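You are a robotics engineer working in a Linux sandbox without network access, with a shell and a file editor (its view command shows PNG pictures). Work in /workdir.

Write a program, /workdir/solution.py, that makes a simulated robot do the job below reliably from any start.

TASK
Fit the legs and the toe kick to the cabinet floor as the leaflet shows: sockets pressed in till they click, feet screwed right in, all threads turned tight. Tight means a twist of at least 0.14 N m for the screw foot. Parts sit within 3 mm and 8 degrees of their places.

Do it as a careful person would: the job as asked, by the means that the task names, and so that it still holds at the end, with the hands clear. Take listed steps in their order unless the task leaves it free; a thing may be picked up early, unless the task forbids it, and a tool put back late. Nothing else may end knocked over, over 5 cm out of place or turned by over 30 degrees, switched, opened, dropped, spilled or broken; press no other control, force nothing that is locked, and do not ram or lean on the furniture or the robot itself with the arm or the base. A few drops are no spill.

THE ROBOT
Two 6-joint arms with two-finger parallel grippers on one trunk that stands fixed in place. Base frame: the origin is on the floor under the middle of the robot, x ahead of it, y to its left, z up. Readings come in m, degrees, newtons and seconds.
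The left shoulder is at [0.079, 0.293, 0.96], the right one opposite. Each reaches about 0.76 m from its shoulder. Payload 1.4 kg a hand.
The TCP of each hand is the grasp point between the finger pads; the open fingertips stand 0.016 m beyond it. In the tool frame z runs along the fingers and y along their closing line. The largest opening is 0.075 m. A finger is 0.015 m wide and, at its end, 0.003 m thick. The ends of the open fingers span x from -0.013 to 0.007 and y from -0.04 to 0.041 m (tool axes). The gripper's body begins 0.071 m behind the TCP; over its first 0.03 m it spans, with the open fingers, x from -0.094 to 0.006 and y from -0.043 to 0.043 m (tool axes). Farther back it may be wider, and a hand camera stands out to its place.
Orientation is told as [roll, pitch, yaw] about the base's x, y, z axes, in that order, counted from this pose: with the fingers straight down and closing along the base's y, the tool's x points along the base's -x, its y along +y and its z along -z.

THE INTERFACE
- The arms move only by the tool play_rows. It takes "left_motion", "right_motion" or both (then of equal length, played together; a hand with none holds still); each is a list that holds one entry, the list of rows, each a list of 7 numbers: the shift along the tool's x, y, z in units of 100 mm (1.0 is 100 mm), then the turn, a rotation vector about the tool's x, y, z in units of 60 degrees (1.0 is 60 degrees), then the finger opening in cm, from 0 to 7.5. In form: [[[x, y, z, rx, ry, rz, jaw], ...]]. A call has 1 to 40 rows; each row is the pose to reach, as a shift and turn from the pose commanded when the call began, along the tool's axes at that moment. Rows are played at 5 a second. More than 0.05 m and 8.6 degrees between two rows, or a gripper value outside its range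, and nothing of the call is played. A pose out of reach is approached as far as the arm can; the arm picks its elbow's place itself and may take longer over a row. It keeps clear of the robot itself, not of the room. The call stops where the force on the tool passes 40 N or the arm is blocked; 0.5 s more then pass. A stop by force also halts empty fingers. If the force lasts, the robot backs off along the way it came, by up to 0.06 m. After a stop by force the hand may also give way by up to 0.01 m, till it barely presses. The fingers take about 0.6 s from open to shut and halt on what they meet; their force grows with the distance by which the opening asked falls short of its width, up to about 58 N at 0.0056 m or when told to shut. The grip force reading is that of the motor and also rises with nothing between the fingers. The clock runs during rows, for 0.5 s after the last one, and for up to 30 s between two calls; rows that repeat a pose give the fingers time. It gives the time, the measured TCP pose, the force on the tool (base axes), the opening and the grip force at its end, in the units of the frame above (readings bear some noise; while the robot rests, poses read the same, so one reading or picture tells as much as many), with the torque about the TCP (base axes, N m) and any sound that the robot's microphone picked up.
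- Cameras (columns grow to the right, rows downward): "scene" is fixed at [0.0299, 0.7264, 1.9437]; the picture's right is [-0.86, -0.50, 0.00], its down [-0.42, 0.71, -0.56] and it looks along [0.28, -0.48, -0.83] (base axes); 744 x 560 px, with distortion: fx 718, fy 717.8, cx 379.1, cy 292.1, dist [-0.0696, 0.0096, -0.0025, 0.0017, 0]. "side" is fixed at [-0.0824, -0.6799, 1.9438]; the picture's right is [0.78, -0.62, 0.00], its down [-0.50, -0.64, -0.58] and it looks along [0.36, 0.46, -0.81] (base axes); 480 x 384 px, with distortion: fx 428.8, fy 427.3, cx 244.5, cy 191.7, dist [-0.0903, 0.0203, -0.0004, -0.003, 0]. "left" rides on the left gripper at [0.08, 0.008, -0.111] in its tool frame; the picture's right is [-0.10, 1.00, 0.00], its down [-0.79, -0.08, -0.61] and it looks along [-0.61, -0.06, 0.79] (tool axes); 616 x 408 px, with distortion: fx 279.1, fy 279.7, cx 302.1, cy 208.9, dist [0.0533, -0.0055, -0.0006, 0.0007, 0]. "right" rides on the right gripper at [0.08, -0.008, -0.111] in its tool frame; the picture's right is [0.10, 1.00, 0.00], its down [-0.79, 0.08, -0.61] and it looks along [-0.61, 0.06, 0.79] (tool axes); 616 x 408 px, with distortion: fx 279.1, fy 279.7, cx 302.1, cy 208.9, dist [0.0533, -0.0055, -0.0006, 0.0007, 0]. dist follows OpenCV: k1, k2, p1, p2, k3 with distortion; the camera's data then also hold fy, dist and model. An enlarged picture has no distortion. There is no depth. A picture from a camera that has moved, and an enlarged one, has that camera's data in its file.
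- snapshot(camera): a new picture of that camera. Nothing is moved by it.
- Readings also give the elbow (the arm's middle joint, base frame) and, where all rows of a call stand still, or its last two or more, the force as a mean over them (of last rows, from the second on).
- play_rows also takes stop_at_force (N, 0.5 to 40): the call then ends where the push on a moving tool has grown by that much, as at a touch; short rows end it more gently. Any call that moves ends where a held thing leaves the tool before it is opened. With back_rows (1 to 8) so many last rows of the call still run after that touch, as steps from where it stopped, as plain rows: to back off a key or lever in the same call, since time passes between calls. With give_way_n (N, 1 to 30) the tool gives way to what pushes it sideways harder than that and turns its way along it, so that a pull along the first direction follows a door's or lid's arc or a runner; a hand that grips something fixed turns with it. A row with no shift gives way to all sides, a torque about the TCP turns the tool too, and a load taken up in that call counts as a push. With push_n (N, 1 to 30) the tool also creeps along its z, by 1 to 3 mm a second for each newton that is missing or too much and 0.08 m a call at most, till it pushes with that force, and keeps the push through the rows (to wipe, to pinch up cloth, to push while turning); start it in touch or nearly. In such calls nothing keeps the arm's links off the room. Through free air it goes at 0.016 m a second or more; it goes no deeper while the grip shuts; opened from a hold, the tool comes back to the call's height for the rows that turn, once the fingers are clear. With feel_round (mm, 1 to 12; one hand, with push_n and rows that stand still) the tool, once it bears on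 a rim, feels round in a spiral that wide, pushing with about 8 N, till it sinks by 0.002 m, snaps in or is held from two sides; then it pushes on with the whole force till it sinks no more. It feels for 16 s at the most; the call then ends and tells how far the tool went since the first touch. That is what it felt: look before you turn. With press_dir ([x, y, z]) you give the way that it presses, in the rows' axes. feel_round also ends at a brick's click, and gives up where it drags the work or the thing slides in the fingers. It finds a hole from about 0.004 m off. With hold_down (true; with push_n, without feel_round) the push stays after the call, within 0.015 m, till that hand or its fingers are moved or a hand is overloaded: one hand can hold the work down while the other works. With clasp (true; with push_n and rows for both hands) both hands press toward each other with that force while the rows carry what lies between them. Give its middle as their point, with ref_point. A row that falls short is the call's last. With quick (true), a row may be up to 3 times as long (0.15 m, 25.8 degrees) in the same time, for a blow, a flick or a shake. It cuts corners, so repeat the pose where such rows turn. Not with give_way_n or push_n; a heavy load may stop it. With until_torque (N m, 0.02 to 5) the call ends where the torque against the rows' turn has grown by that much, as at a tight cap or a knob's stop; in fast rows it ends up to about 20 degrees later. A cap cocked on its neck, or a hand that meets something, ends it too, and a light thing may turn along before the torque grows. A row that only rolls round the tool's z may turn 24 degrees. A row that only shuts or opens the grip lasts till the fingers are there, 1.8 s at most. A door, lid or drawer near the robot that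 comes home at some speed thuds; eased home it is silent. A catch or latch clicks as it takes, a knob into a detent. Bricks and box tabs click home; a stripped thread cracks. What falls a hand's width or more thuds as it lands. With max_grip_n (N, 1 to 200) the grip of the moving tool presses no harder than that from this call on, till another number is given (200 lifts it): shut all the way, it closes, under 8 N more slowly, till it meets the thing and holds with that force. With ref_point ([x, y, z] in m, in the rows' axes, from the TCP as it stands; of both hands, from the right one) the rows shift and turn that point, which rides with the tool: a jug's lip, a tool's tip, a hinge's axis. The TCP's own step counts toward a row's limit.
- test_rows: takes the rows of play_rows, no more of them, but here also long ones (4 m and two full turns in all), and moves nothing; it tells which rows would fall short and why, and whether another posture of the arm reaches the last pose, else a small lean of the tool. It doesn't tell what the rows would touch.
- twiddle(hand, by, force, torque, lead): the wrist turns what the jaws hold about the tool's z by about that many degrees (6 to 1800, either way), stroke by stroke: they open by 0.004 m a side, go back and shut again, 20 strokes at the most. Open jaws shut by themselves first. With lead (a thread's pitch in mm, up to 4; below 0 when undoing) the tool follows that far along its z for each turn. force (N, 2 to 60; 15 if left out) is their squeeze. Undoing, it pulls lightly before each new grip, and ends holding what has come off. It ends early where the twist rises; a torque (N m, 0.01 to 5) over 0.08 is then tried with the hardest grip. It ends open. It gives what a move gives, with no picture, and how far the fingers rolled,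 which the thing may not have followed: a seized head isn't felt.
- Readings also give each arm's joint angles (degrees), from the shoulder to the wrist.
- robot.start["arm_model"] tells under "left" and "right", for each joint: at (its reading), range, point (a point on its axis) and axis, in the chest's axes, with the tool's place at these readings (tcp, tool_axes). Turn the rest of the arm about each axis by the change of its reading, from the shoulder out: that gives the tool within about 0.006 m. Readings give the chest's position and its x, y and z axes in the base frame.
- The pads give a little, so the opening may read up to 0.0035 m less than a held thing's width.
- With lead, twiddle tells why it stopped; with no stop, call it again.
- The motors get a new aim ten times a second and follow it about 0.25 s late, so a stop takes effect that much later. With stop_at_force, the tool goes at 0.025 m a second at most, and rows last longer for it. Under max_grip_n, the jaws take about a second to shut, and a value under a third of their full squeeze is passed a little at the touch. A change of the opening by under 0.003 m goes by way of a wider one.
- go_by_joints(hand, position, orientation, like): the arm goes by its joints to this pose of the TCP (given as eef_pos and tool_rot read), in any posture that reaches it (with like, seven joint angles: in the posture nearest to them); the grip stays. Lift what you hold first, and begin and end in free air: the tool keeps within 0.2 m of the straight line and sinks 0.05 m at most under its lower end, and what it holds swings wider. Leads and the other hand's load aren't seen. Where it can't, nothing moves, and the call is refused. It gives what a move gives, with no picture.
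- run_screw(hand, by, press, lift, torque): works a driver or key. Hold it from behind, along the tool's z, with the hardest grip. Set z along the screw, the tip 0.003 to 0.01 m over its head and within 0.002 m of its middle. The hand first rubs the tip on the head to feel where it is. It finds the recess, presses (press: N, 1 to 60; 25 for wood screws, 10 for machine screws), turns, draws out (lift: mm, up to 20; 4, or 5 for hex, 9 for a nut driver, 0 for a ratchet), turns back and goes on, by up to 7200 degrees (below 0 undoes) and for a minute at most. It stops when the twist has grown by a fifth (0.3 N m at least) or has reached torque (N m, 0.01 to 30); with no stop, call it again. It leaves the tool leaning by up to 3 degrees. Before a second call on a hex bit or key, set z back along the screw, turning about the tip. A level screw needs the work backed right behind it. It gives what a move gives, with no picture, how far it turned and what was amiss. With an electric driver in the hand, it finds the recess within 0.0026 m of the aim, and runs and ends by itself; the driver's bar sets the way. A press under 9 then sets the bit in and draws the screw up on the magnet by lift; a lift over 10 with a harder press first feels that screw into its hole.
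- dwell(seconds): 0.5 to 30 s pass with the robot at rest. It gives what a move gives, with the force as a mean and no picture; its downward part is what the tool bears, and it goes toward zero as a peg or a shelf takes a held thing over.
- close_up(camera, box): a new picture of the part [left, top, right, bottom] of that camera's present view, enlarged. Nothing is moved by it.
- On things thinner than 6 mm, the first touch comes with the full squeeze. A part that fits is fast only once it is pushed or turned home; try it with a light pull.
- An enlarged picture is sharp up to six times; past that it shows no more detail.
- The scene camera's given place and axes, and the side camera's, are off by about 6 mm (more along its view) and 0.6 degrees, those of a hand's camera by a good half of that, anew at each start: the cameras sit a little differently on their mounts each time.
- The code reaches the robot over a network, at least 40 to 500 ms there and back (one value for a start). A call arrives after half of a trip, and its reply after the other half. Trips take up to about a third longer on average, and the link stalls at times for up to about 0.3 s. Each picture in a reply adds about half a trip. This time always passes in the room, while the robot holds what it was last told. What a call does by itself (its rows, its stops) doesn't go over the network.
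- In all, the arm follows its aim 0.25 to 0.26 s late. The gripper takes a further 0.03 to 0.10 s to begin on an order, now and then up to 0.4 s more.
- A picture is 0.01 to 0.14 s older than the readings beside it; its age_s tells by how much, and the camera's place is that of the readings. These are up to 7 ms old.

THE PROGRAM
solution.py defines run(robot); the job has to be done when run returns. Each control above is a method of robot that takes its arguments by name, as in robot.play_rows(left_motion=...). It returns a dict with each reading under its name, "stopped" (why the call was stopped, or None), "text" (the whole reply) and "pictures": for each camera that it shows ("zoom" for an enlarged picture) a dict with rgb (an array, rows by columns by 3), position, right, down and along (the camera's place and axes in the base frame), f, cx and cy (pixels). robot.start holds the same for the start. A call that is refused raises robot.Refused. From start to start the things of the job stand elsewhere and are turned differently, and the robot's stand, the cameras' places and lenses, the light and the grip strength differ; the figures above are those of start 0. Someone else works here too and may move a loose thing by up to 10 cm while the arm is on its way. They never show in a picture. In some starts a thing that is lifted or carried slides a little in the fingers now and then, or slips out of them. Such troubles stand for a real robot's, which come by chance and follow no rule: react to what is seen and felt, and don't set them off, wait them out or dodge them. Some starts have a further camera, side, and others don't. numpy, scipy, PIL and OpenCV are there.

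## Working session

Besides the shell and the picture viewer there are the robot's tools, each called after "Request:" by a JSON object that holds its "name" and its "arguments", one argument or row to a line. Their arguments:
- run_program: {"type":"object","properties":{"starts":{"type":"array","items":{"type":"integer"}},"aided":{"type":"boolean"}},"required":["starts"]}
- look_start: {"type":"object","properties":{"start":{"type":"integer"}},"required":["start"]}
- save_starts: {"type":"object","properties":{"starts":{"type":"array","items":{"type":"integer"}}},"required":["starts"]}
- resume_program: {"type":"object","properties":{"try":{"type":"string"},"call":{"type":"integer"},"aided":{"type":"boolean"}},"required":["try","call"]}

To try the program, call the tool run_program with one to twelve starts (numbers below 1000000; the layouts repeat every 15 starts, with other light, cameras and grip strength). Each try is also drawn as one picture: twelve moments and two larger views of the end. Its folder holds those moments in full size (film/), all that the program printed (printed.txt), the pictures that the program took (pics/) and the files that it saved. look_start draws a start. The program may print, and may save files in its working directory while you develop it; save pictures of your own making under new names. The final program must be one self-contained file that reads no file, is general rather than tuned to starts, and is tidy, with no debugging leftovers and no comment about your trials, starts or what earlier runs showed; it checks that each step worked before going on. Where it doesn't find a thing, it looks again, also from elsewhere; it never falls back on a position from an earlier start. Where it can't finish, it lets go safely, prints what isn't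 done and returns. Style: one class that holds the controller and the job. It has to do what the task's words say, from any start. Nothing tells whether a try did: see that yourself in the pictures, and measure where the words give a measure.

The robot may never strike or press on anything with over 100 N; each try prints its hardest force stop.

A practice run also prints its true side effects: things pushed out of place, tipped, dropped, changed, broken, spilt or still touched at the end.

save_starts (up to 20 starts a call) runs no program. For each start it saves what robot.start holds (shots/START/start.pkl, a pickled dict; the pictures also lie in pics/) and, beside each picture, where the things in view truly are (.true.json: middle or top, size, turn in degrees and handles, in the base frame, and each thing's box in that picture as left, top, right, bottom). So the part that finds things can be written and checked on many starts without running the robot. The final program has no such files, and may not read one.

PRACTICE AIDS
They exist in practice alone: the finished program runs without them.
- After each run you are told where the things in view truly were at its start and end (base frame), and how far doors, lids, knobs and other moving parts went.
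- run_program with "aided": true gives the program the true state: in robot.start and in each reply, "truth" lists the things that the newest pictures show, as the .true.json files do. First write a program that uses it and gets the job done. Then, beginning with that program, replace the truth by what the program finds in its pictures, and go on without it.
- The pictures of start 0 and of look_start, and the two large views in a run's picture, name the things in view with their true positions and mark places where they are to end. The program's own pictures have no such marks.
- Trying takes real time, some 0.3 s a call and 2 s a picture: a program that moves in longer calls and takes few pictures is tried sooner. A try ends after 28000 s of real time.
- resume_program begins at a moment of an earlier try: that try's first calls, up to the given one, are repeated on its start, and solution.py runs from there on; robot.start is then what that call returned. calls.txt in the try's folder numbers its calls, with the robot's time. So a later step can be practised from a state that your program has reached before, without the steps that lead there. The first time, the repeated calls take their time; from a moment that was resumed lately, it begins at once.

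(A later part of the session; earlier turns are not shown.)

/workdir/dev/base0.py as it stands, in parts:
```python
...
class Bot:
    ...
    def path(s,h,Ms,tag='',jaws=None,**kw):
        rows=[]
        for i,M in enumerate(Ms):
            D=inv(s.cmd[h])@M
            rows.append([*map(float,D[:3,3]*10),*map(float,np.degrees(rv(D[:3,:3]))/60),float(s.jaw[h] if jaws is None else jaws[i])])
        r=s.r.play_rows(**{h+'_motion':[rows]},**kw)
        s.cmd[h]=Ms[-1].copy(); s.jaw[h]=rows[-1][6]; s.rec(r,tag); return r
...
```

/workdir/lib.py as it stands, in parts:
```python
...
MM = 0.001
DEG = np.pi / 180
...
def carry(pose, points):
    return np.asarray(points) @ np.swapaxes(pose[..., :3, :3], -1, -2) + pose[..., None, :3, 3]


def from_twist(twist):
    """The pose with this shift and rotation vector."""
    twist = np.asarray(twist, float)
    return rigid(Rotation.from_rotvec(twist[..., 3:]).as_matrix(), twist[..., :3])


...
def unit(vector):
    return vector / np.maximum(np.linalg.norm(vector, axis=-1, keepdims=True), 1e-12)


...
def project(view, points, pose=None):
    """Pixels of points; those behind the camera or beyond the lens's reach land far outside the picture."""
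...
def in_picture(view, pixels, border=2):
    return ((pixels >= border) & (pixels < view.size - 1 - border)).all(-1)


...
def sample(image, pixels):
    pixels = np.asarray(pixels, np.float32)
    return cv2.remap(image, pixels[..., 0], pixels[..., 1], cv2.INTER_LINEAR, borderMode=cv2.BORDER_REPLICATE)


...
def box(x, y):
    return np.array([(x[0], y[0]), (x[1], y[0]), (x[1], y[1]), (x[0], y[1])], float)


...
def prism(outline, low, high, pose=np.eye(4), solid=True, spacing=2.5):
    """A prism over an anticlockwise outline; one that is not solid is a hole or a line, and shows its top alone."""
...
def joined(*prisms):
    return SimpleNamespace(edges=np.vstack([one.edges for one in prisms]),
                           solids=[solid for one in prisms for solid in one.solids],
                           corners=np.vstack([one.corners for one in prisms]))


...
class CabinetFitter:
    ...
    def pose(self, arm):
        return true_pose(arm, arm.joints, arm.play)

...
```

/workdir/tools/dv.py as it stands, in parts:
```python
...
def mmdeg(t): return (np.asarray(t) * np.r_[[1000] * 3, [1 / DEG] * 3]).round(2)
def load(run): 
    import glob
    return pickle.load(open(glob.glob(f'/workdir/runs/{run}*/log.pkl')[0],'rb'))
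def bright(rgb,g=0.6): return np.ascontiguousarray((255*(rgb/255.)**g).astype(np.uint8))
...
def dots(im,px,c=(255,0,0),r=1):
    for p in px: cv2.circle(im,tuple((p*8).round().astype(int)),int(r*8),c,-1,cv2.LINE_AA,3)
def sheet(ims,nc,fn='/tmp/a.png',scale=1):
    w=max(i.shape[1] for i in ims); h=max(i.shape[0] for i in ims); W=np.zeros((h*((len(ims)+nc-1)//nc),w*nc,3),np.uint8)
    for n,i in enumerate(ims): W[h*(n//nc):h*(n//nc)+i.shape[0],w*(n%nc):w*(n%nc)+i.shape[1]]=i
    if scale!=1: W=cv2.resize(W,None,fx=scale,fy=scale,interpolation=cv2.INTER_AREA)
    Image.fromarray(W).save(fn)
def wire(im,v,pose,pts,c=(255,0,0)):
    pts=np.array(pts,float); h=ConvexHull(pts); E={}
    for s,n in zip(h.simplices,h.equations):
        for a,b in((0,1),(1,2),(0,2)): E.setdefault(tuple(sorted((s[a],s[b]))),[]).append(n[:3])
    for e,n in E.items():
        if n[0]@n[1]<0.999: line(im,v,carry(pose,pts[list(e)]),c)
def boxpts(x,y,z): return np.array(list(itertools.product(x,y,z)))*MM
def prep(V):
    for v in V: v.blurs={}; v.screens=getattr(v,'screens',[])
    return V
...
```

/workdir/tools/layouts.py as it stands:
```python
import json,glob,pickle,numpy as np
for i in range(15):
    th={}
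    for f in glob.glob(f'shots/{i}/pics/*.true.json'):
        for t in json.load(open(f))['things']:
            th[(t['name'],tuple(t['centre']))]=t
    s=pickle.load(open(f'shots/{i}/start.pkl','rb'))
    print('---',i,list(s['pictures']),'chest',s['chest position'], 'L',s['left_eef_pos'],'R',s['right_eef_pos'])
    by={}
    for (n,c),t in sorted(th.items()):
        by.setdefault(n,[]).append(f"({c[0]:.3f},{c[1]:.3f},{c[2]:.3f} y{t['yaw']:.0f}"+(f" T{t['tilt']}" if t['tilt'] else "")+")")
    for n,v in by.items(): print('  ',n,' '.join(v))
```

```bash
cd /workdir && python3 tools/layouts.py
```

```text
--- 0 ['scene', 'right', 'left', 'side'] chest [-0.0001, 0.0001, 0.9598] L [0.3497, 0.1846, 0.9591] R [0.2829, -0.4349, 0.9575]
   holder block (0.475,0.290,0.752 y-90)
   leg socket (0.320,0.435,0.758 y139) (0.327,-0.362,0.758 y-79) (0.329,-0.257,0.758 y-100) (0.335,0.223,0.758 y-62)
   leg tube (0.334,0.312,0.785 y158) (0.417,0.432,0.785 y-178) (0.500,0.156,0.775 y9 T88) (0.650,0.239,0.785 y-56)
   screw foot (0.322,-0.464,0.761 y142) (0.422,-0.265,0.767 y-83) (0.433,-0.447,0.761 y-29) (0.629,-0.267,0.761 y-59)
   toe kick (0.638,-0.019,0.796 y-87)
   toe kick clip (0.569,-0.467,0.749 y17) (0.766,-0.366,0.749 y-111)
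--- 1 ['scene', 'right', 'left', 'side'] chest [0.0, -0.0, 0.9599] L [0.2958, 0.1556, 0.9799] R [0.2764, -0.4462, 0.9899]
   holder block (0.425,0.240,0.752 y-90)
   leg socket (0.268,-0.403,0.758 y86) (0.277,-0.309,0.758 y-94) (0.277,0.269,0.758 y-78) (0.285,0.183,0.758 y7)
   leg tube (0.327,0.367,0.785 y7) (0.381,0.374,0.785 y-94) (0.532,0.164,0.785 y-171) (0.574,0.223,0.785 y175)
   screw foot (0.347,-0.503,0.761 y42) (0.389,-0.302,0.767 y-92) (0.430,-0.504,0.761 y-1) (0.603,-0.338,0.761 y154)
   toe kick (0.622,-0.068,0.796 y-91)
   toe kick clip (0.616,-0.446,0.749 y-1) (0.703,-0.497,0.749 y161)
--- 2 ['scene', 'right', 'left', 'side'] chest [-0.0, -0.0, 0.9598] L [0.3158, 0.1153, 0.959] R [0.2368, -0.4893, 1.0093]
   holder block (0.425,0.190,0.752 y-90)
   leg socket (0.238,-0.392,0.758 y20) (0.280,-0.475,0.758 y-90) (0.286,0.134,0.758 y-112) (0.411,0.355,0.758 y67)
   leg tube (0.253,0.206,0.785 y-112) (0.529,0.349,0.785 y47) (0.651,0.087,0.785 y50) (0.682,0.164,0.785 y-117)
   screw foot (0.326,-0.385,0.761 y-137) (0.440,-0.556,0.761 y76) (0.470,-0.475,0.767 y-90) (0.583,-0.512,0.761 y40)
   toe kick (0.611,-0.134,0.796 y-100)
   toe kick clip (0.310,-0.559,0.749 y91) (0.603,-0.398,0.749 y-136)
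--- 3 ['scene', 'right', 'left', 'side'] chest [-0.0001, -0.0, 0.96] L [0.3796, 0.2416, 0.9577] R [0.281, -0.4332, 0.956]
   holder block (0.433,0.262,0.752 y-87)
   leg socket (0.255,0.250,0.758 y41) (0.300,-0.329,0.758 y-124) (0.304,-0.248,0.758 y86) (0.389,0.412,0.758 y126)
   leg tube (0.516,0.421,0.785 y-70) (0.565,0.246,0.757 y120 T89) (0.663,0.142,0.785 y146) (0.688,0.192,0.757 y-117 T90)
   screw foot (0.246,-0.452,0.761 y72) (0.398,-0.264,0.767 y-85) (0.467,-0.454,0.761 y0) (0.488,-0.256,0.767 y-85)
   toe kick (0.579,-0.020,0.796 y-90)
   toe kick clip (0.583,-0.291,0.749 y-165) (0.615,-0.394,0.749 y148)
--- 4 ['scene', 'right', 'left', 'side'] chest [0.0001, -0.0, 0.96] L [0.2933, 0.1593, 0.9905] R [0.2601, -0.4621, 1.0088]
   holder block (0.525,0.240,0.752 y-90)
   leg socket (0.356,0.267,0.758 y-176) (0.357,0.168,0.758 y-116) (0.362,-0.318,0.758 y90) (0.404,-0.513,0.758 y151)
   leg tube (0.441,0.360,0.785 y9) (0.447,0.419,0.785 y-121) (0.528,0.142,0.785 y176) (0.716,0.162,0.785 y109)
   screw foot (0.352,-0.401,0.761 y-168) (0.413,-0.398,0.760 y-91 T60) (0.622,-0.526,0.761 y-90) (0.686,-0.377,0.761 y-28)
   toe kick (0.679,-0.070,0.796 y-90)
   toe kick clip (0.529,-0.516,0.749 y88) (0.747,-0.292,0.749 y-91)
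--- 5 ['scene', 'right', 'left', 'side'] chest [-0.0, -0.0001, 0.96] L [0.3472, 0.1906, 0.9589] R [0.2747, -0.4442, 0.9568]
   holder block (0.425,0.240,0.752 y-90)
   leg socket (0.241,-0.321,0.758 y-59) (0.256,-0.427,0.758 y-90) (0.283,0.309,0.758 y64) (0.285,0.176,0.758 y-63)
   leg tube (0.294,0.396,0.785 y-15) (0.373,0.399,0.785 y103) (0.575,0.170,0.785 y124) (0.641,0.196,0.785 y138)
   screw foot (0.244,-0.509,0.761 y-158) (0.370,-0.320,0.767 y-91) (0.377,-0.512,0.761 y-124) (0.460,-0.321,0.767 y-91)
   toe kick (0.607,-0.115,0.796 y-90)
   toe kick clip (0.534,-0.395,0.749 y5) (0.667,-0.401,0.749 y-166)
--- 6 ['scene', 'right', 'left', 'side'] chest [0.0001, -0.0, 0.9601] L [0.3177, 0.3476, 0.9963] R [0.308, -0.37, 0.9556]
   holder block (0.425,-0.280,0.752 y-90)
   leg socket (0.260,-0.404,0.758 y-168) (0.263,-0.319,0.758 y-127) (0.268,0.432,0.758 y-80) (0.269,0.282,0.758 y-178)
   leg tube (0.339,0.527,0.785 y160) (0.467,0.283,0.791 y-99) (0.547,0.482,0.757 y156 T90) (0.664,0.224,0.785 y-120)
   screw foot (0.485,-0.423,0.761 y87) (0.573,-0.305,0.761 y22) (0.657,0.007,0.761 y-50) (0.658,-0.189,0.761 y137)
   toe kick (0.579,0.030,0.796 y-90)
   toe kick clip (0.559,-0.203,0.749 y76) (0.684,-0.349,0.749 y109)
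--- 7 ['scene', 'right', 'left', 'side'] chest [0.0, -0.0, 0.96] L [0.2739, -0.0021, 0.9597] R [0.0839, -0.6485, 0.9567]
   holder block (0.138,-0.605,0.752 y-135)
   leg socket (-0.007,-0.556,0.758 y106) (0.061,-0.481,0.758 y-138) (0.420,-0.110,0.758 y-81) (0.494,-0.034,0.758 y-34)
   leg tube (0.502,-0.583,0.785 y-59) (0.672,-0.255,0.785 y32) (0.685,-0.070,0.785 y36) (0.797,-0.215,0.785 y32)
   screw foot (0.138,-0.541,0.767 y-135) (0.209,-0.689,0.759 y85 T60) (0.281,-0.640,0.761 y-21) (0.387,-0.666,0.761 y21)
   toe kick (0.468,-0.487,0.796 y-136)
   toe kick clip (0.221,-0.837,0.749 y150) (0.387,-0.816,0.749 y-46)
--- 8 ['scene', 'right', 'left', 'side'] chest [-0.0001, 0.0, 0.9601] L [0.3292, 0.3835, 0.9584] R [0.3108, -0.365, 0.9553]
   holder block (0.475,0.390,0.752 y-90)
   leg socket (0.312,0.427,0.758 y-82) (0.313,-0.192,0.758 y38) (0.314,-0.299,0.758 y-171) (0.320,0.331,0.758 y-113)
   leg tube (0.304,0.512,0.785 y38) (0.421,0.533,0.785 y103) (0.485,0.517,0.785 y-68) (0.666,0.340,0.785 y170)
   screw foot (0.434,-0.357,0.761 y178) (0.435,-0.250,0.767 y-95) (0.572,-0.353,0.761 y37) (0.588,-0.228,0.759 y-125 T60)
   toe kick (0.631,0.078,0.796 y-94)
   toe kick clip (0.702,-0.199,0.749 y-177) (0.709,-0.015,0.749 y179)
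--- 9 ['scene', 'right', 'left', 'side'] chest [-0.0001, 0.0001, 0.9602] L [0.3077, 0.1304, 0.9812] R [0.2725, -0.4551, 0.9577]
   holder block (0.475,-0.380,0.752 y-90)
   leg socket (0.285,-0.293,0.758 y91) (0.315,-0.419,0.758 y-100) (0.346,0.171,0.758 y-106) (0.409,0.390,0.758 y-23)
   leg tube (0.277,0.327,0.785 y-105) (0.325,0.264,0.785 y69) (0.444,0.191,0.791 y-89) (0.567,0.357,0.785 y-14)
   screw foot (0.368,-0.314,0.761 y-155) (0.491,-0.515,0.761 y180) (0.632,-0.376,0.761 y-3) (0.764,-0.487,0.761 y107)
   toe kick (0.645,-0.109,0.796 y-88)
   toe kick clip (0.382,-0.511,0.749 y-54) (0.722,-0.235,0.749 y-171)
--- 10 ['scene', 'right', 'left', 'side'] chest [-0.0002, 0.0001, 0.9602] L [0.2961, 0.1561, 0.9951] R [0.2802, -0.4332, 0.9559]
   holder block (0.375,-0.330,0.752 y-90)
   leg socket (0.227,0.388,0.758 y96) (0.228,-0.382,0.758 y31) (0.233,0.237,0.758 y149) (0.235,-0.253,0.758 y-120)
   leg tube (0.351,0.421,0.785 y176) (0.467,0.415,0.785 y122) (0.492,0.197,0.785 y89) (0.552,0.202,0.785 y56)
   screw foot (0.198,-0.467,0.761 y79) (0.386,-0.463,0.761 y-74) (0.542,-0.443,0.761 y176) (0.667,-0.319,0.761 y-72)
   toe kick (0.534,-0.036,0.796 y-94)
   toe kick clip (0.515,-0.288,0.749 y-140) (0.612,-0.203,0.749 y-40)
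--- 11 ['scene', 'right', 'left', 'side'] chest [-0.0, 0.0001, 0.96] L [0.3755, 0.2251, 0.9588] R [0.2773, -0.4396, 0.9589]
   holder block (0.425,0.290,0.752 y-90)
   leg socket (0.267,-0.344,0.758 y100) (0.272,-0.254,0.758 y-69) (0.275,0.222,0.758 y-68) (0.292,0.378,0.758 y53)
   leg tube (0.291,0.298,0.785 y-147) (0.446,0.439,0.785 y160) (0.582,0.247,0.785 y-141) (0.653,0.213,0.785 y-20)
   screw foot (0.214,-0.462,0.761 y-102) (0.324,-0.478,0.761 y52) (0.578,-0.320,0.761 y-175) (0.710,-0.370,0.761 y105)
   toe kick (0.578,-0.018,0.796 y-88)
   toe kick clip (0.610,-0.455,0.749 y152) (0.661,-0.108,0.749 y-68)
--- 12 ['scene', 'right', 'left', 'side'] chest [-0.0002, -0.0, 0.96] L [0.3544, 0.1752, 0.9592] R [0.2651, -0.4603, 0.9955]
   holder block (0.525,0.190,0.752 y-90)
   leg socket (0.363,-0.462,0.758 y-95) (0.381,0.259,0.758 y51) (0.385,-0.349,0.758 y-101) (0.391,0.168,0.758 y-41)
   leg tube (0.393,0.347,0.785 y83) (0.579,0.334,0.785 y157) (0.686,0.128,0.785 y17) (0.737,0.210,0.785 y7)
   screw foot (0.420,-0.557,0.761 y113) (0.473,-0.360,0.767 y17) (0.564,-0.355,0.767 y-86) (0.741,-0.514,0.761 y45)
   toe kick (0.702,-0.192,0.796 y-107)
   toe kick clip (0.637,-0.547,0.749 y-59) (0.653,-0.451,0.749 y-6)
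--- 13 ['scene', 'right', 'left', 'side'] chest [0.0001, 0.0, 0.96] L [0.3403, 0.3089, 0.9581] R [0.2977, -0.4008, 0.9577]
   holder block (0.393,0.295,0.752 y-90)
   leg socket (0.247,0.235,0.758 y-74) (0.287,-0.383,0.758 y16) (0.289,-0.277,0.758 y150) (0.367,0.441,0.758 y23)
   leg tube (0.424,0.152,0.775 y-180 T89) (0.514,0.388,0.785 y-121) (0.554,0.221,0.785 y66) (0.661,0.299,0.785 y-172)
   screw foot (0.312,-0.473,0.761 y2) (0.388,-0.475,0.761 y-20) (0.653,-0.345,0.761 y26) (0.654,0.026,0.761 y-88)
   toe kick (0.579,-0.020,0.796 y-90)
   toe kick clip (0.649,-0.239,0.749 y84) (0.653,-0.074,0.749 y74)
--- 14 ['scene', 'right', 'left', 'side'] chest [0.0, 0.0, 0.9599] L [0.3184, 0.2322, 0.9589] R [0.2985, -0.3948, 0.9554]
   holder block (0.475,0.290,0.752 y-90)
   leg socket (0.286,-0.439,0.758 y80) (0.301,0.220,0.758 y-178) (0.322,-0.347,0.758 y-104) (0.332,0.303,0.758 y-35)
   leg tube (0.319,0.451,0.785 y83) (0.426,0.436,0.785 y-102) (0.508,0.446,0.785 y126) (0.716,0.262,0.785 y-163)
   screw foot (0.371,-0.463,0.761 y-61) (0.461,-0.468,0.761 y-167) (0.685,-0.214,0.761 y-45) (0.732,-0.444,0.761 y-164)
   toe kick (0.645,0.053,0.796 y-97)
   toe kick clip (0.637,-0.446,0.749 y-146) (0.679,-0.335,0.749 y-107)
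```

View /workdir/runs/013_start22/film.png

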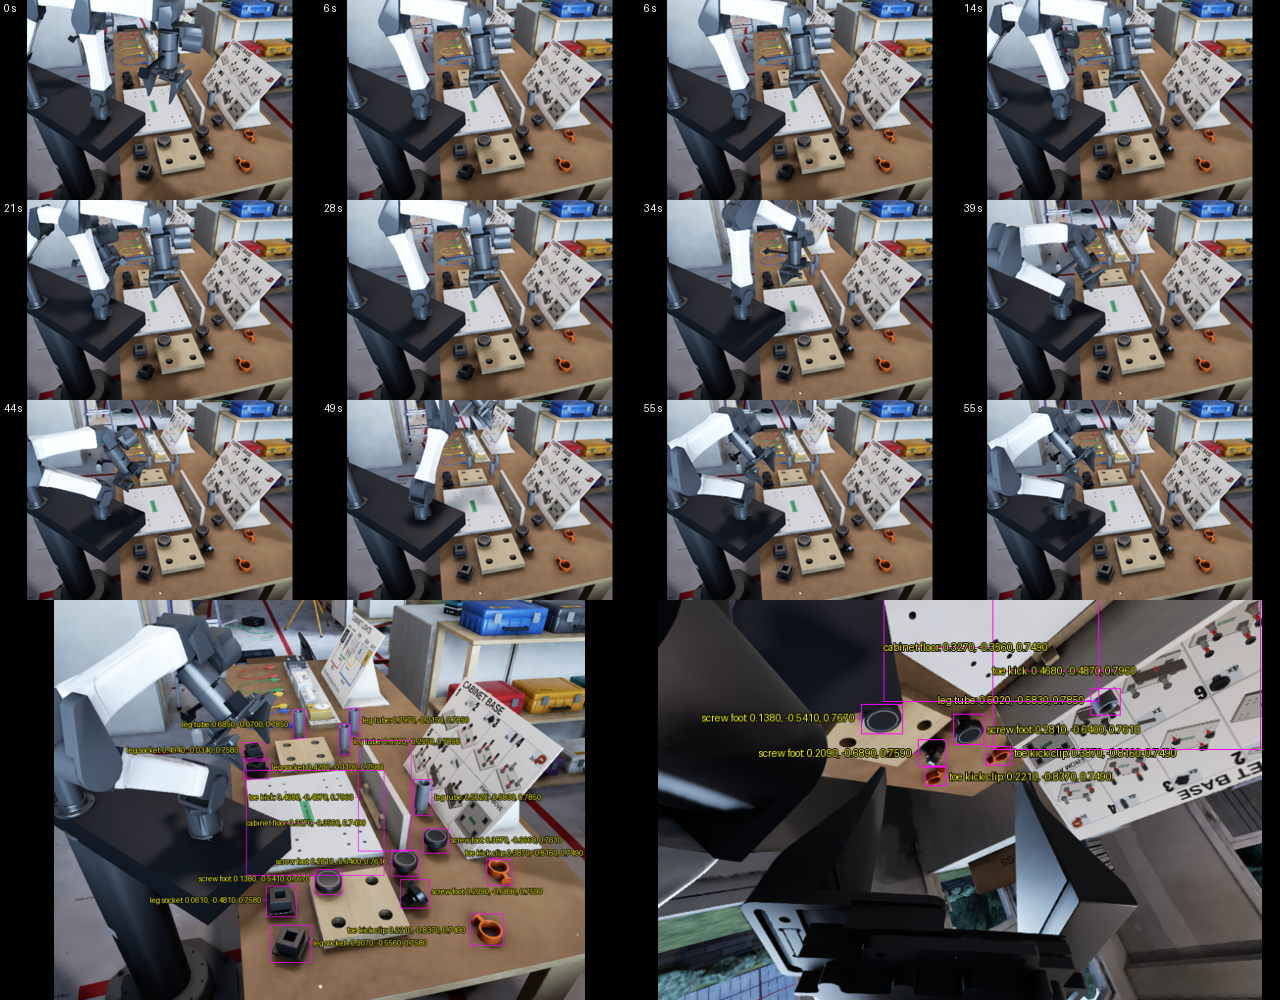

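```bash
cd /workdir && cat > /tmp/t.py <<'E'
import sys; sys.path.insert(0,'tools')
from dv import *
L=load('013_start22')
for v in L['views']:
    if v.hand: print(v.name,v.tag,round(v.time,1),(v.hand.joints/DEG).round(1), v.tcp[:3,3].round(3))
for a in L['arms']: print(a.name,len(a.sightings),(a.aim/DEG).round(1),(a.joints/DEG).round(1))
import pickle
s=pickle.load(open('shots/7/start.pkl','rb'))
print(s['left_joint angles'],s['right_joint angles'],s['left_tool_rot'],s['right_tool_rot'])
E
python3 /tmp/t.py
```

```text
left None 13.7 [-68.7  49.6  49.7  80.7  -0.1  63.3] [-0.232  0.125  0.171]
left None 16.2 [-59.7  53.2  39.3  72.5  12.4  37.2] [-0.178  0.13   0.188]
left None 18.5 [-66.6  44.6  65.1  34.9   0.4   1.5] [-0.149  0.06   0.165]
left None 20.9 [-73.9  52.5  39.6  71.4 -13.4 -33.3] [-0.217  0.03   0.191]
left None 22.9 [-66.8  55.3  42.9  75.9  -2.2  -8.4] [-0.233  0.088  0.149]
right None 30.3 [-12.7  -0.8 114.2  66.5  -0.2   0. ] [-0.05  -0.033  0.202]
right None 33.5 [-12.1   4.6 116.9  57.3   1.3  66.6] [-0.044  0.026  0.171]
right None 36.1 [ 13.2 -26.8 136.7  56.7  19.5  55.6] [-0.131 -0.007  0.19 ]
right None 37.7 [  1.8 -44.9 144.6  56.6  11.9  32.7] [-0.136 -0.049  0.187]
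right None 38.6 [  0.4 -44.7 144.6  56.3  10.9  31.1] [-0.135 -0.05   0.186]
right None 39.6 [  0.4 -44.7 144.6  56.3  10.9  31.1] [-0.135 -0.05   0.186]
right None 42.3 [  2.9 -41.4 146.4  51.5  19.7  88.3] [-0.106 -0.015  0.184]
right survey 43.7 [-20.4 -55.5 146.1  61.7   9.   75.6] [-0.116 -0.068  0.201]
right survey 44.7 [-20.5 -55.5 146.1  61.7   8.9  75.6] [-0.115 -0.068  0.201]
right survey 45.6 [-20.5 -55.5 146.1  61.7   8.9  75.6] [-0.115 -0.068  0.201]
right survey 46.6 [-20.5 -55.5 146.1  61.7   8.9  75.6] [-0.115 -0.068  0.202]
right survey 49.4 [ 8.4 36.  31.1 86.3 34.6 37.9] [0.079 0.167 0.361]
right survey 50.3 [ 9.  38.8 25.6 85.8 35.1 36.7] [0.086 0.181 0.366]
right survey 51.2 [10.2 39.5 25.8 85.7 35.4 36.3] [0.081 0.188 0.36 ]
right survey 52.1 [11.3 39.6 26.1 85.7 35.2 36.5] [0.075 0.194 0.358]
left 4 [ 62. -12. 112.  70.   0.   0.] [ 61.5 -12.1 112.2  70.   -0.3  -0.5]
right 11 [-62. -12. 112.  70.   0.   0.] [  7.5 -54.9 131.7  87.9  35.9 102.5]
[49.7, 28.0, 0.0, 74.1, 77.6, 90.4, 49.5] [-78.7, 18.9, 0.0, 87.9, 73.7, 90.6, -78.5] [0.0, -0.4, -0.2] [0.3, 0.7, -0.2]
```

```bash
cd /workdir && cat > /tmp/t.py <<'E'
import sys; sys.path.insert(0,'tools')
from dv import *
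L=load('013_start17')
import re
for k,v in L['log'][:13]:
    print(k)
    last=None
    for x,t in v:
        t=re.sub(r'\s+',' ',t)
        if last is None or ('every row' in t)!=last: print('   ',round(x,2),t[:330])
        last='every row' in t
print([ (t['name'],t.get('centre'),t.get('size'),t.get('yaw')) for t in L['truth'] if t['name'] not in('leg tube','leg socket','screw foot','toe kick clip')])
print(open('runs/013_start17/printed.txt').read()[:3000])
E
python3 /tmp/t.py
```

```text
(-0.3, 0.775, 0, 0)
    0.14 right hand would fall short: row 1 (row 1: the arm would meet the robot's body; short by 0.094 m and 0.0 degrees; no clear posture reaches the last pose from here)
    0.22 every row is in reach
(-0.3, 0.775, 0, 25)
    0.14 right hand would fall short: row 1 (row 1: the arm would meet the robot's body; short by 0.108 m and 12.0 degrees; no clear posture reaches the last pose from here)
    0.32 every row is in reach
(-0.3, 0.775, 0, 45)
    0.14 right hand would fall short: row 1 (row 1: the arm would meet the robot's body; short by 0.116 m and 22.0 degrees; no clear posture reaches the last pose from here)
    0.34 every row is in reach
(-0.15, 0.775, 0, 0)
    0.14 right hand would fall short: row 1 (row 1: the arm would meet the robot's body; short by 0.048 m and 0.0 degrees; no clear posture reaches the last pose from here)
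    0.18 every row is in reach
(-0.15, 0.775, 0, 25)
    0.14 right hand would fall short: row 1 (row 1: the arm would meet the robot's body; short by 0.07 m and 6.0 degrees; no clear posture reaches the last pose from here)
    0.32 every row is in reach
(-0.45, 0.775, 0, 0)
    0.14 right hand would fall short: row 1 (row 1: the arm would meet the robot's body; short by 0.056 m and 0.0 degrees; no clear posture reaches the last pose from here)
    0.2 every row is in reach
(-0.45, 0.775, 0, 25)
    0.14 right hand would fall short: row 1 (row 1: the arm would meet the robot's body; short by 0.09 m and 8.0 degrees; no clear posture reaches the last pose from here)
    0.32 every row is in reach
(-0.3, 0.775, 90, 0)
    0.14 right hand would fall short: row 1 (row 1: the arm would meet the robot's body; short by 0.088 m and 34.0 degrees; no clear posture reaches the last pose from here)
    0.24 every row is in reach
(-0.15, 0.775, 90, 0)
    0.14 right hand would fall short: row 1 (row 1: the arm would meet the robot's body; short by 0.101 m and 33.0 degrees; no clear posture reaches the last pose from here)
    0.24 every row is in reach
(-0.3, 0.85, 0, 0)
    0.14 right hand would fall short: row 1 (row 1: the arm would meet the robot's body; short by 0.089 m and 0.0 degrees; no clear posture reaches the last pose from here)
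    0.24 every row is in reach
(-0.3, 0.85, 0, 25)
    0.14 right hand would fall short: row 1 (row 1: the arm would meet the robot's body; short by 0.117 m and 13.0 degrees; no clear posture reaches the last pose from here)
    0.28 every row is in reach
(-0.15, 0.88, 90, 0)
    0.14 every row is in reach
(-0.3, 0.95, 0, 0)
    0.14 right hand would fall short: row 1 (row 1: the arm would meet the robot's body; short by 0.019 m and 0.0 degrees; no clear posture reaches the last pose from here; it does with the tool turned by [-15.0, 1.0, 1.0] degrees about the base axes)
    0.16 every row is in reach
[('toe kick', [0.611, -0.134, 0.796], [0.36, 0.024, 0.1], -100.0), ('blue lead', [0.309, 0.48, 0.743], None, None)]
left (0.22, 0.36) False [0. 0. 0. 0. 0. 0.] 0.7 | left (0.06, 0.38) False [0. 0. 0. 0. 0. 0.] 0.2 | left (-0.12, 0.33) True [ 2.17  0.81 -0.01  0.08 -0.35 -0.35] 0.4 | right (0.22, -0.1) False [0. 0. 0. 0. 0. 0.] 2.6 | right (0.22, -0.36) False [0. 0. 0. 0. 0. 0.] 1.5 | right (0.06, -0.38) False [0. 0. 0. 0. 0. 0.] 1.9 | right (-0.12, -0.33) True [-1.59 -2.28  0.74  0.83  0.53  0.53] 3.4 | right (0.22, 0.1) False [0. 0. 0. 0. 0. 0.] 5.8 | 
survey done 86.1 164
[[-148.0, 148.0], [-88.0, 118.0], [2.0, 175.0], [-88.0, 88.0], [-88.0, 88.0], [-118.0, 118.0]]
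{'stopped': None, 'text': "right hand would fall short: row 1 (row 1: the arm would meet the robot's body; short by 0.046 m and 6.0 degrees; no clear posture reaches the last pose from here; it does with the tool turned by [-19.0, 22.0, -7.0] degrees about the base axes)", 'right hand would fall short': "row 1 (row 1: the arm would meet the robot's body; short by 0.046 m and 6.0 degrees; no clear posture reaches the last pose from here; it does with the tool turned by [-19.0, 22.0, -7.0] degrees about the base axes)", 'truth': [{'name': 'leg tube', 'centre': [0.651, 0.087, 0.785], 'size': [0.034, 0.034, 0.091], 'yaw': 50.0, 'tilt': 0, 'foot_top_z': [0.74, 0.831]}, {'name': 'leg tube', 'centre': [0.529, 0.349, 0.785], 'size': [0.034, 0.034, 0.091], 'yaw': 47.0, 'tilt': 0, 'foot_top_z': [0.74, 0.831]}, {'name': 'leg tube', 'centre': [0.253, 0.206, 0.785], 'size': [0.034, 0.034, 0.091], 'yaw': -112.0, 'tilt': 0, 'foot_top_z': [0.74, 0.831]}, {'name': 'leg tube', 'centre': [0.682, 0.164, 0.785], 'size': [0.034, 0.034, 0.091], 'yaw': -117.0, 'tilt': 0, 'foot_top_z': [0.74, 0.831]}, {'name': 'toe kick clip', 'centre': [0.603, -0.398, 0.749], 'size': [0.042, 0.058, 0.018], 'yaw': -136.0, 'tilt': 0, 'foot_top_z': [0.74, 0.758]}, {'name': 'toe kick clip', 'centre': [0.31, -0.559, 0.749], 'size': [0.042, 0.058, 0.018], 'yaw': 91.0, 'tilt': 0, 'foot_top_z': [0.74, 0.758]}, {'name': 'toe kick', 'centre': [0.611, -0.134, 0.796], 'size': [0.36, 0.024, 0.1], 'yaw': -100.0, 'tilt': 0, 'foot_top_z': [0.746, 0.846]}, {'name': 'leg socket', 'centre': [0.238, -0.392, 0.758], 'size': [0.054, 0.054, 0.037], 'yaw': 20.0, 'tilt': 0, 'foot_top_z': [0.74, 0.777]}, {'name': 'screw foot', 'centre': [0.583, -0.512, 0.761], 'size': [0.054, 0.054, 0.042], 'yaw': 40.0, 'tilt': 0, 'foot_top_z': [0.74, 0.782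]}, {'name': 'leg socket', 'centre': [0.286, 0.134, 0.758], 'size': [0.054, 0.054, 0.037], 'yaw': -112.0, 'tilt': 0, 'foot_top_z': [0.74, 0.777]}, {'name': 'screw foot', 'centre': [0.326, -0.385, 0.761], 'size': [0.054, 0.054, 0.042], 'yaw': -137.0, 'tilt': 0, 'foot_top_z': [0.74, 0.782]}, {'name': 'leg socket', 'centre': [0.28, -0.475, 0.758], 'size': [0.054, 0.054, 0.037], 'yaw': -90.0, 'tilt': 0, 'foot_top_z': [0.74, 0.777]}, {'name': 'screw foot', 'centre': [0.44, -0.556, 0.761], 'size': [0.054, 0.054, 0.042], 'yaw': 76.0, 'tilt': 0, 'foot_top_z': [0.74, 0.782]}, {'name': 'leg socket', 'centre': [0.411, 0.355, 0.758], 'size
```

```bash
cd /workdir && cat > /tmp/t.py <<'E'
import sys; sys.path.insert(0,'tools')
from dv import *
L=load('013_start20')
V=[v for v in L['views'] if v.tag in('channel',)]
for v in V: print(v.name,v.tag,v.rgb.shape,v.focal.round(0),v.pose[:3,3].round(3))
sheet([bright(v.rgb,0.5) for v in V if v.hand],2)
E
python3 /tmp/t.py
```

```text
scene channel (564, 744, 3) [4339. 4339.] [-0.48   0.942  1.585]
side channel (384, 480, 3) [1996. 1996.] [-0.283  0.537  0.973]
left channel (411, 616, 3) [1288. 1288.] [-0.137  0.188  0.316]
left channel (411, 616, 3) [971. 971.] [-0.245  0.209  0.203]
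left channel (411, 616, 3) [950. 950.] [-0.118  0.224  0.085]
```

View /tmp/a.png

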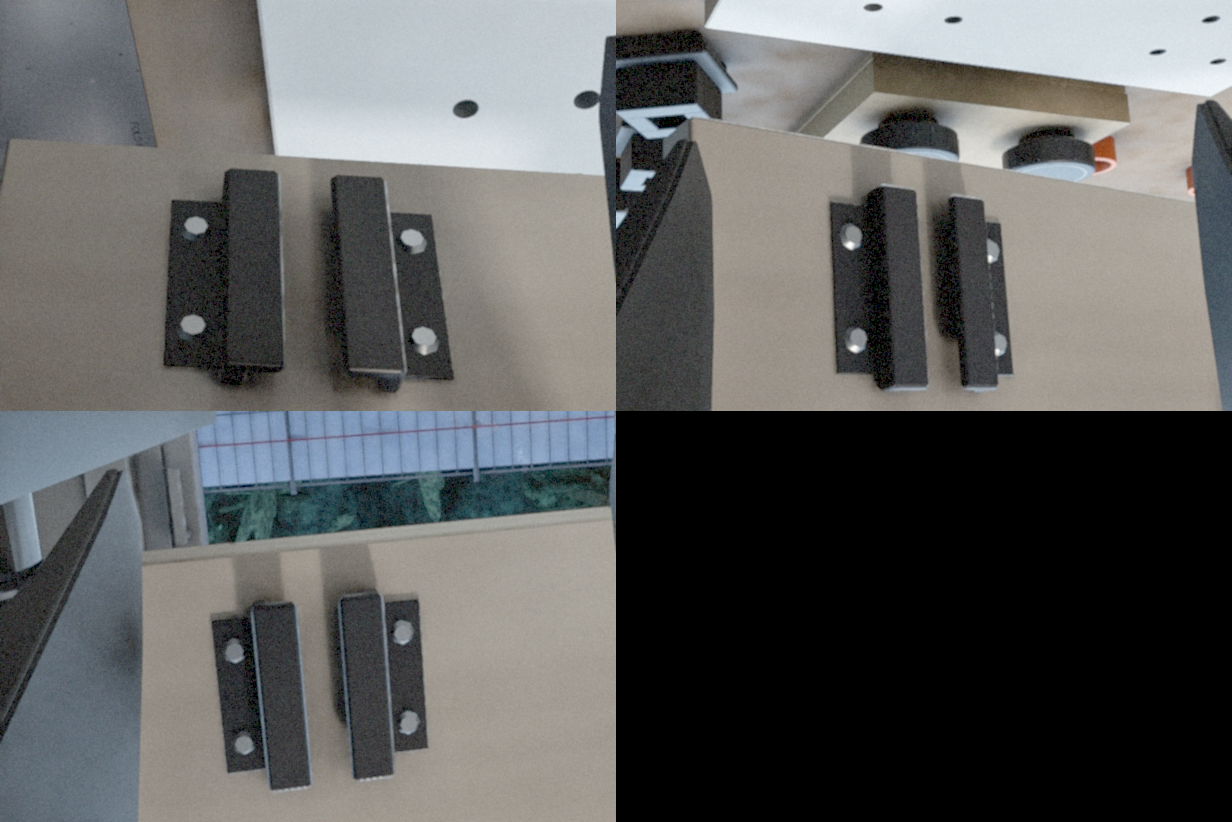

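```bash
cd /workdir && cat > /tmp/t.py <<'E'
import sys; sys.path.insert(0,'tools')
from dv import *
L=load('013_start20')
V=prep([v for v in L['views'] if v.tag in('channel',) and v.hand])
# hand-picked corners -> bundle adjust.  picture is upside down
# lips' outer faces corners (bottom end, top end) and flange corners
def make(g=5,w=15,z0=10,z1=46,d=8,f=24,f0=12,f1=44,t=2.,**k):
    ps=[prism(box((-16,0),(-180,180)),0,100,spacing=3)]
    for y in (-120,120):
        for s in (-1,1):
            ps+= [prism(box((d-t,d),sorted((y+s*g,y+s*w))),z0,z1,spacing=1.5),prism(box((0,0.8),sorted((y+s*w,y+s*f))),f0,f1,spacing=1.5)]
    return joined(*ps)
pts=[[(226,171),(277,171),(283,368),(228,368),(333,177),(383,178),(405,373),(350,371),(173,200),(164,365),(430,215),(453,378),(9,140)],
     [(884-616,188),(915-616,190),(926-616,385),(894-616,385),(955-616,198),(982-616,200),(996-616,385),(968-616,385),(832-616,203),(838-616,373),(1003-616,223),(1012-616,374),(692-616,119)],
     [(252,604-411),(293,602-411),(310,787-411),(271,789-411),(341,596-411),(381,594-411),(393,776-411),(355,778-411),(212,620-411),(228,771-411),(418,600-411),(428,747-411),None]]
def model(p):
    g,w,z0,z1,d,f,f0,f1,c=p
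    return np.array([(d,c+w,z0),(d,c+g,z0),(d,c+g,z1),(d,c+w,z1),(d,c-g,z0),(d,c-w,z0),(d,c-w,z1),(d,c-g,z1),(.5,c+f,f0),(.5,c+f,f1),(.5,c-f,f0),(.5,c-f,f1),(0,180,0)])*MM
Q=V[0].fits[0][1]
for v,p in zip(V,pts): print(project(v,carry(Q,model([5,15,10,46,8,24,12,44,120]))).round(0)[[0,5,12]],p[0],p[5],p[12])
bot=[[(300,156),(600,173)],[(900-616,154),(1180-616,197)],[(160,561-411),(600,529-411)]]
def res(x):
    r=[]
    for n,(v,p) in enumerate(zip(V,pts)):
        P=Q@from_twist(x[9:15])@from_twist(x[15+6*n:21+6*n])
        px=project(v,carry(P,model(x[:9])))
        r+=[ (a-np.array(b))/1.5 for a,b in zip(px,p) if b]
        a,b=project(v,carry(P,[[0,.17,0],[0,.06,0]])); nrm=unit((b-a)[::-1]*[1,-1]); r.append((np.array(bot[n])-a)@nrm/1.5)
        r.append(x[15+6*n:21+6*n]/np.r_[[1.2*MM]*3,[0.4*DEG]*3])
    r.append([(x[4]-8)/0.3,(x[8]-120)/1])
    return np.concatenate(r)
f=least_squares(res,np.r_[5,15,10,46,8,24,12,44,120,np.zeros(24)],loss='soft_l1')
print(f.x[:9].round(2),mmdeg(f.x[9:15]),np.sqrt((f.fun**2).mean()),np.sqrt(np.diag(np.linalg.inv(f.jac.T@f.jac)))[:9])
ims=[]
for n,v in enumerate(V):
    P=Q@from_twist(f.x[9:15])@from_twist(f.x[15+6*n:21+6*n]); im=bright(v.rgb,0.4)
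    dots(im,project(v,carry(P,model(f.x[:9]))),r=2)
    g,w,z0,z1,d,ff,f0,f1,c=f.x[:9]
    for s in(-1,1): wire(im,v,P,boxpts((0,d),(c+s*g,c+s*w),(z0,z1)),(0,255,0))
    ims.append(cv2.resize(im[110:411,130:480],None,fx=1.8,fy=1.8,interpolation=cv2.INTER_CUBIC))
ims.append(cv2.resize(bright(V[0].rgb,0.35)[110:411,130:480],None,fx=1.8,fy=1.8,interpolation=cv2.INTER_CUBIC))
sheet(ims,2)
E
python3 /tmp/t.py
```

```text
[[226. 125.]
 [374. 134.]
 [  8. 107.]] (226, 171) (383, 178) (9, 140)
[[264. 142.]
 [363. 160.]
 [ 69.  80.]] (268, 188) (366, 200) (76, 119)
[[244. 152.]
 [370. 139.]
 [ 47. 123.]] (252, 193) (381, 183) None
[  5.78  15.25  11.53  58.26   6.54  25.61  15.2   54.57 120.5 ] [ 0.81 -1.78  9.08  0.06 -0.08  0.24] 0.9763302965963624 [0.1268 0.1697 0.309  0.5394 0.2651 0.216  0.3063 0.5016 0.5029]
```

View /tmp/a.png

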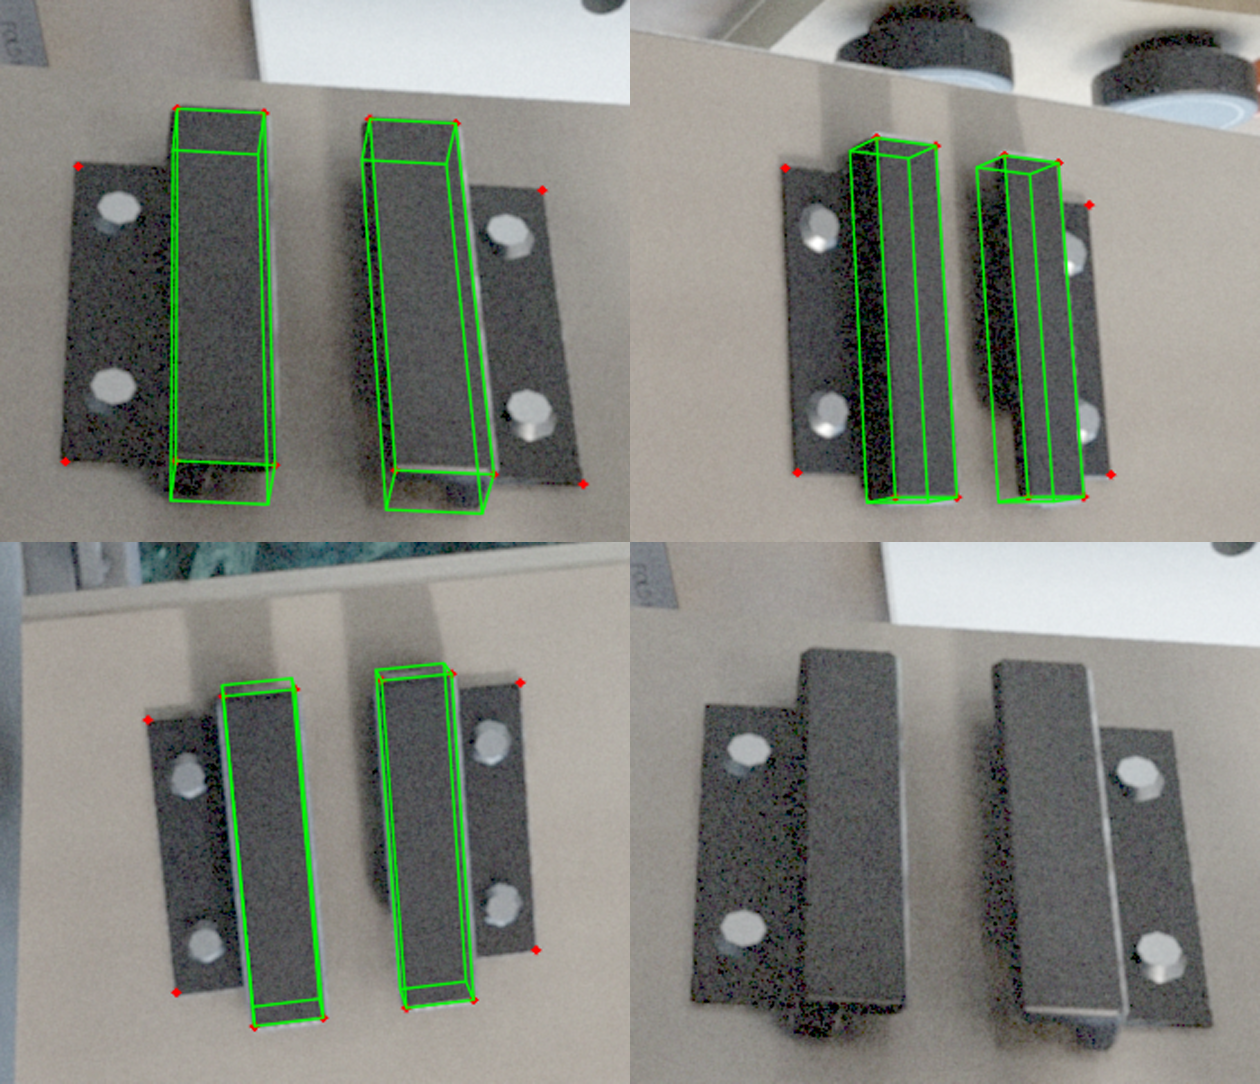

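```bash
cd /workdir
cat > tools/ortho.py <<'E'
import sys; sys.path.insert(0,'/workdir/tools')
from dv import *
def ortho(v,h=0.03,X=(-0.30,0.45),Y=(-0.62,0.62),res=0.002):
    xs=np.arange(X[1],X[0],-res); ys=np.arange(Y[1],Y[0],-res)
    P=np.stack(np.broadcast_arrays(xs[:,None],ys[None],h),-1); px=project(v,P)
    return sample(v.rgb,px)*in_picture(v,px,0)[...,None].astype(np.uint8)
def mosaic(V,**k):
    out=None
    for v in V:
        o=ortho(v,**k); out=o if out is None else np.where(out.any(2,keepdims=True),out,o)
    return out
E
cat > /tmp/t.py <<'E'
import sys; sys.path.insert(0,'tools')
from ortho import *
ims=[]
for n in (15,16,17,18,19,20,21,22,23,24,27,28):
    L=load(f'013_start{n}')
    im=bright(mosaic([v for v in L['views'] if v.tag=='tile' and v.name=='scene'],h=0.0,res=0.0024),0.7); cv2.putText(im,f'{n%15} {list(L["stands"])}',(5,15),0,0.5,(255,255,0)); ims.append(im)
sheet(ims,3)
E
python3 /tmp/t.py
```

```text
(no output)
```

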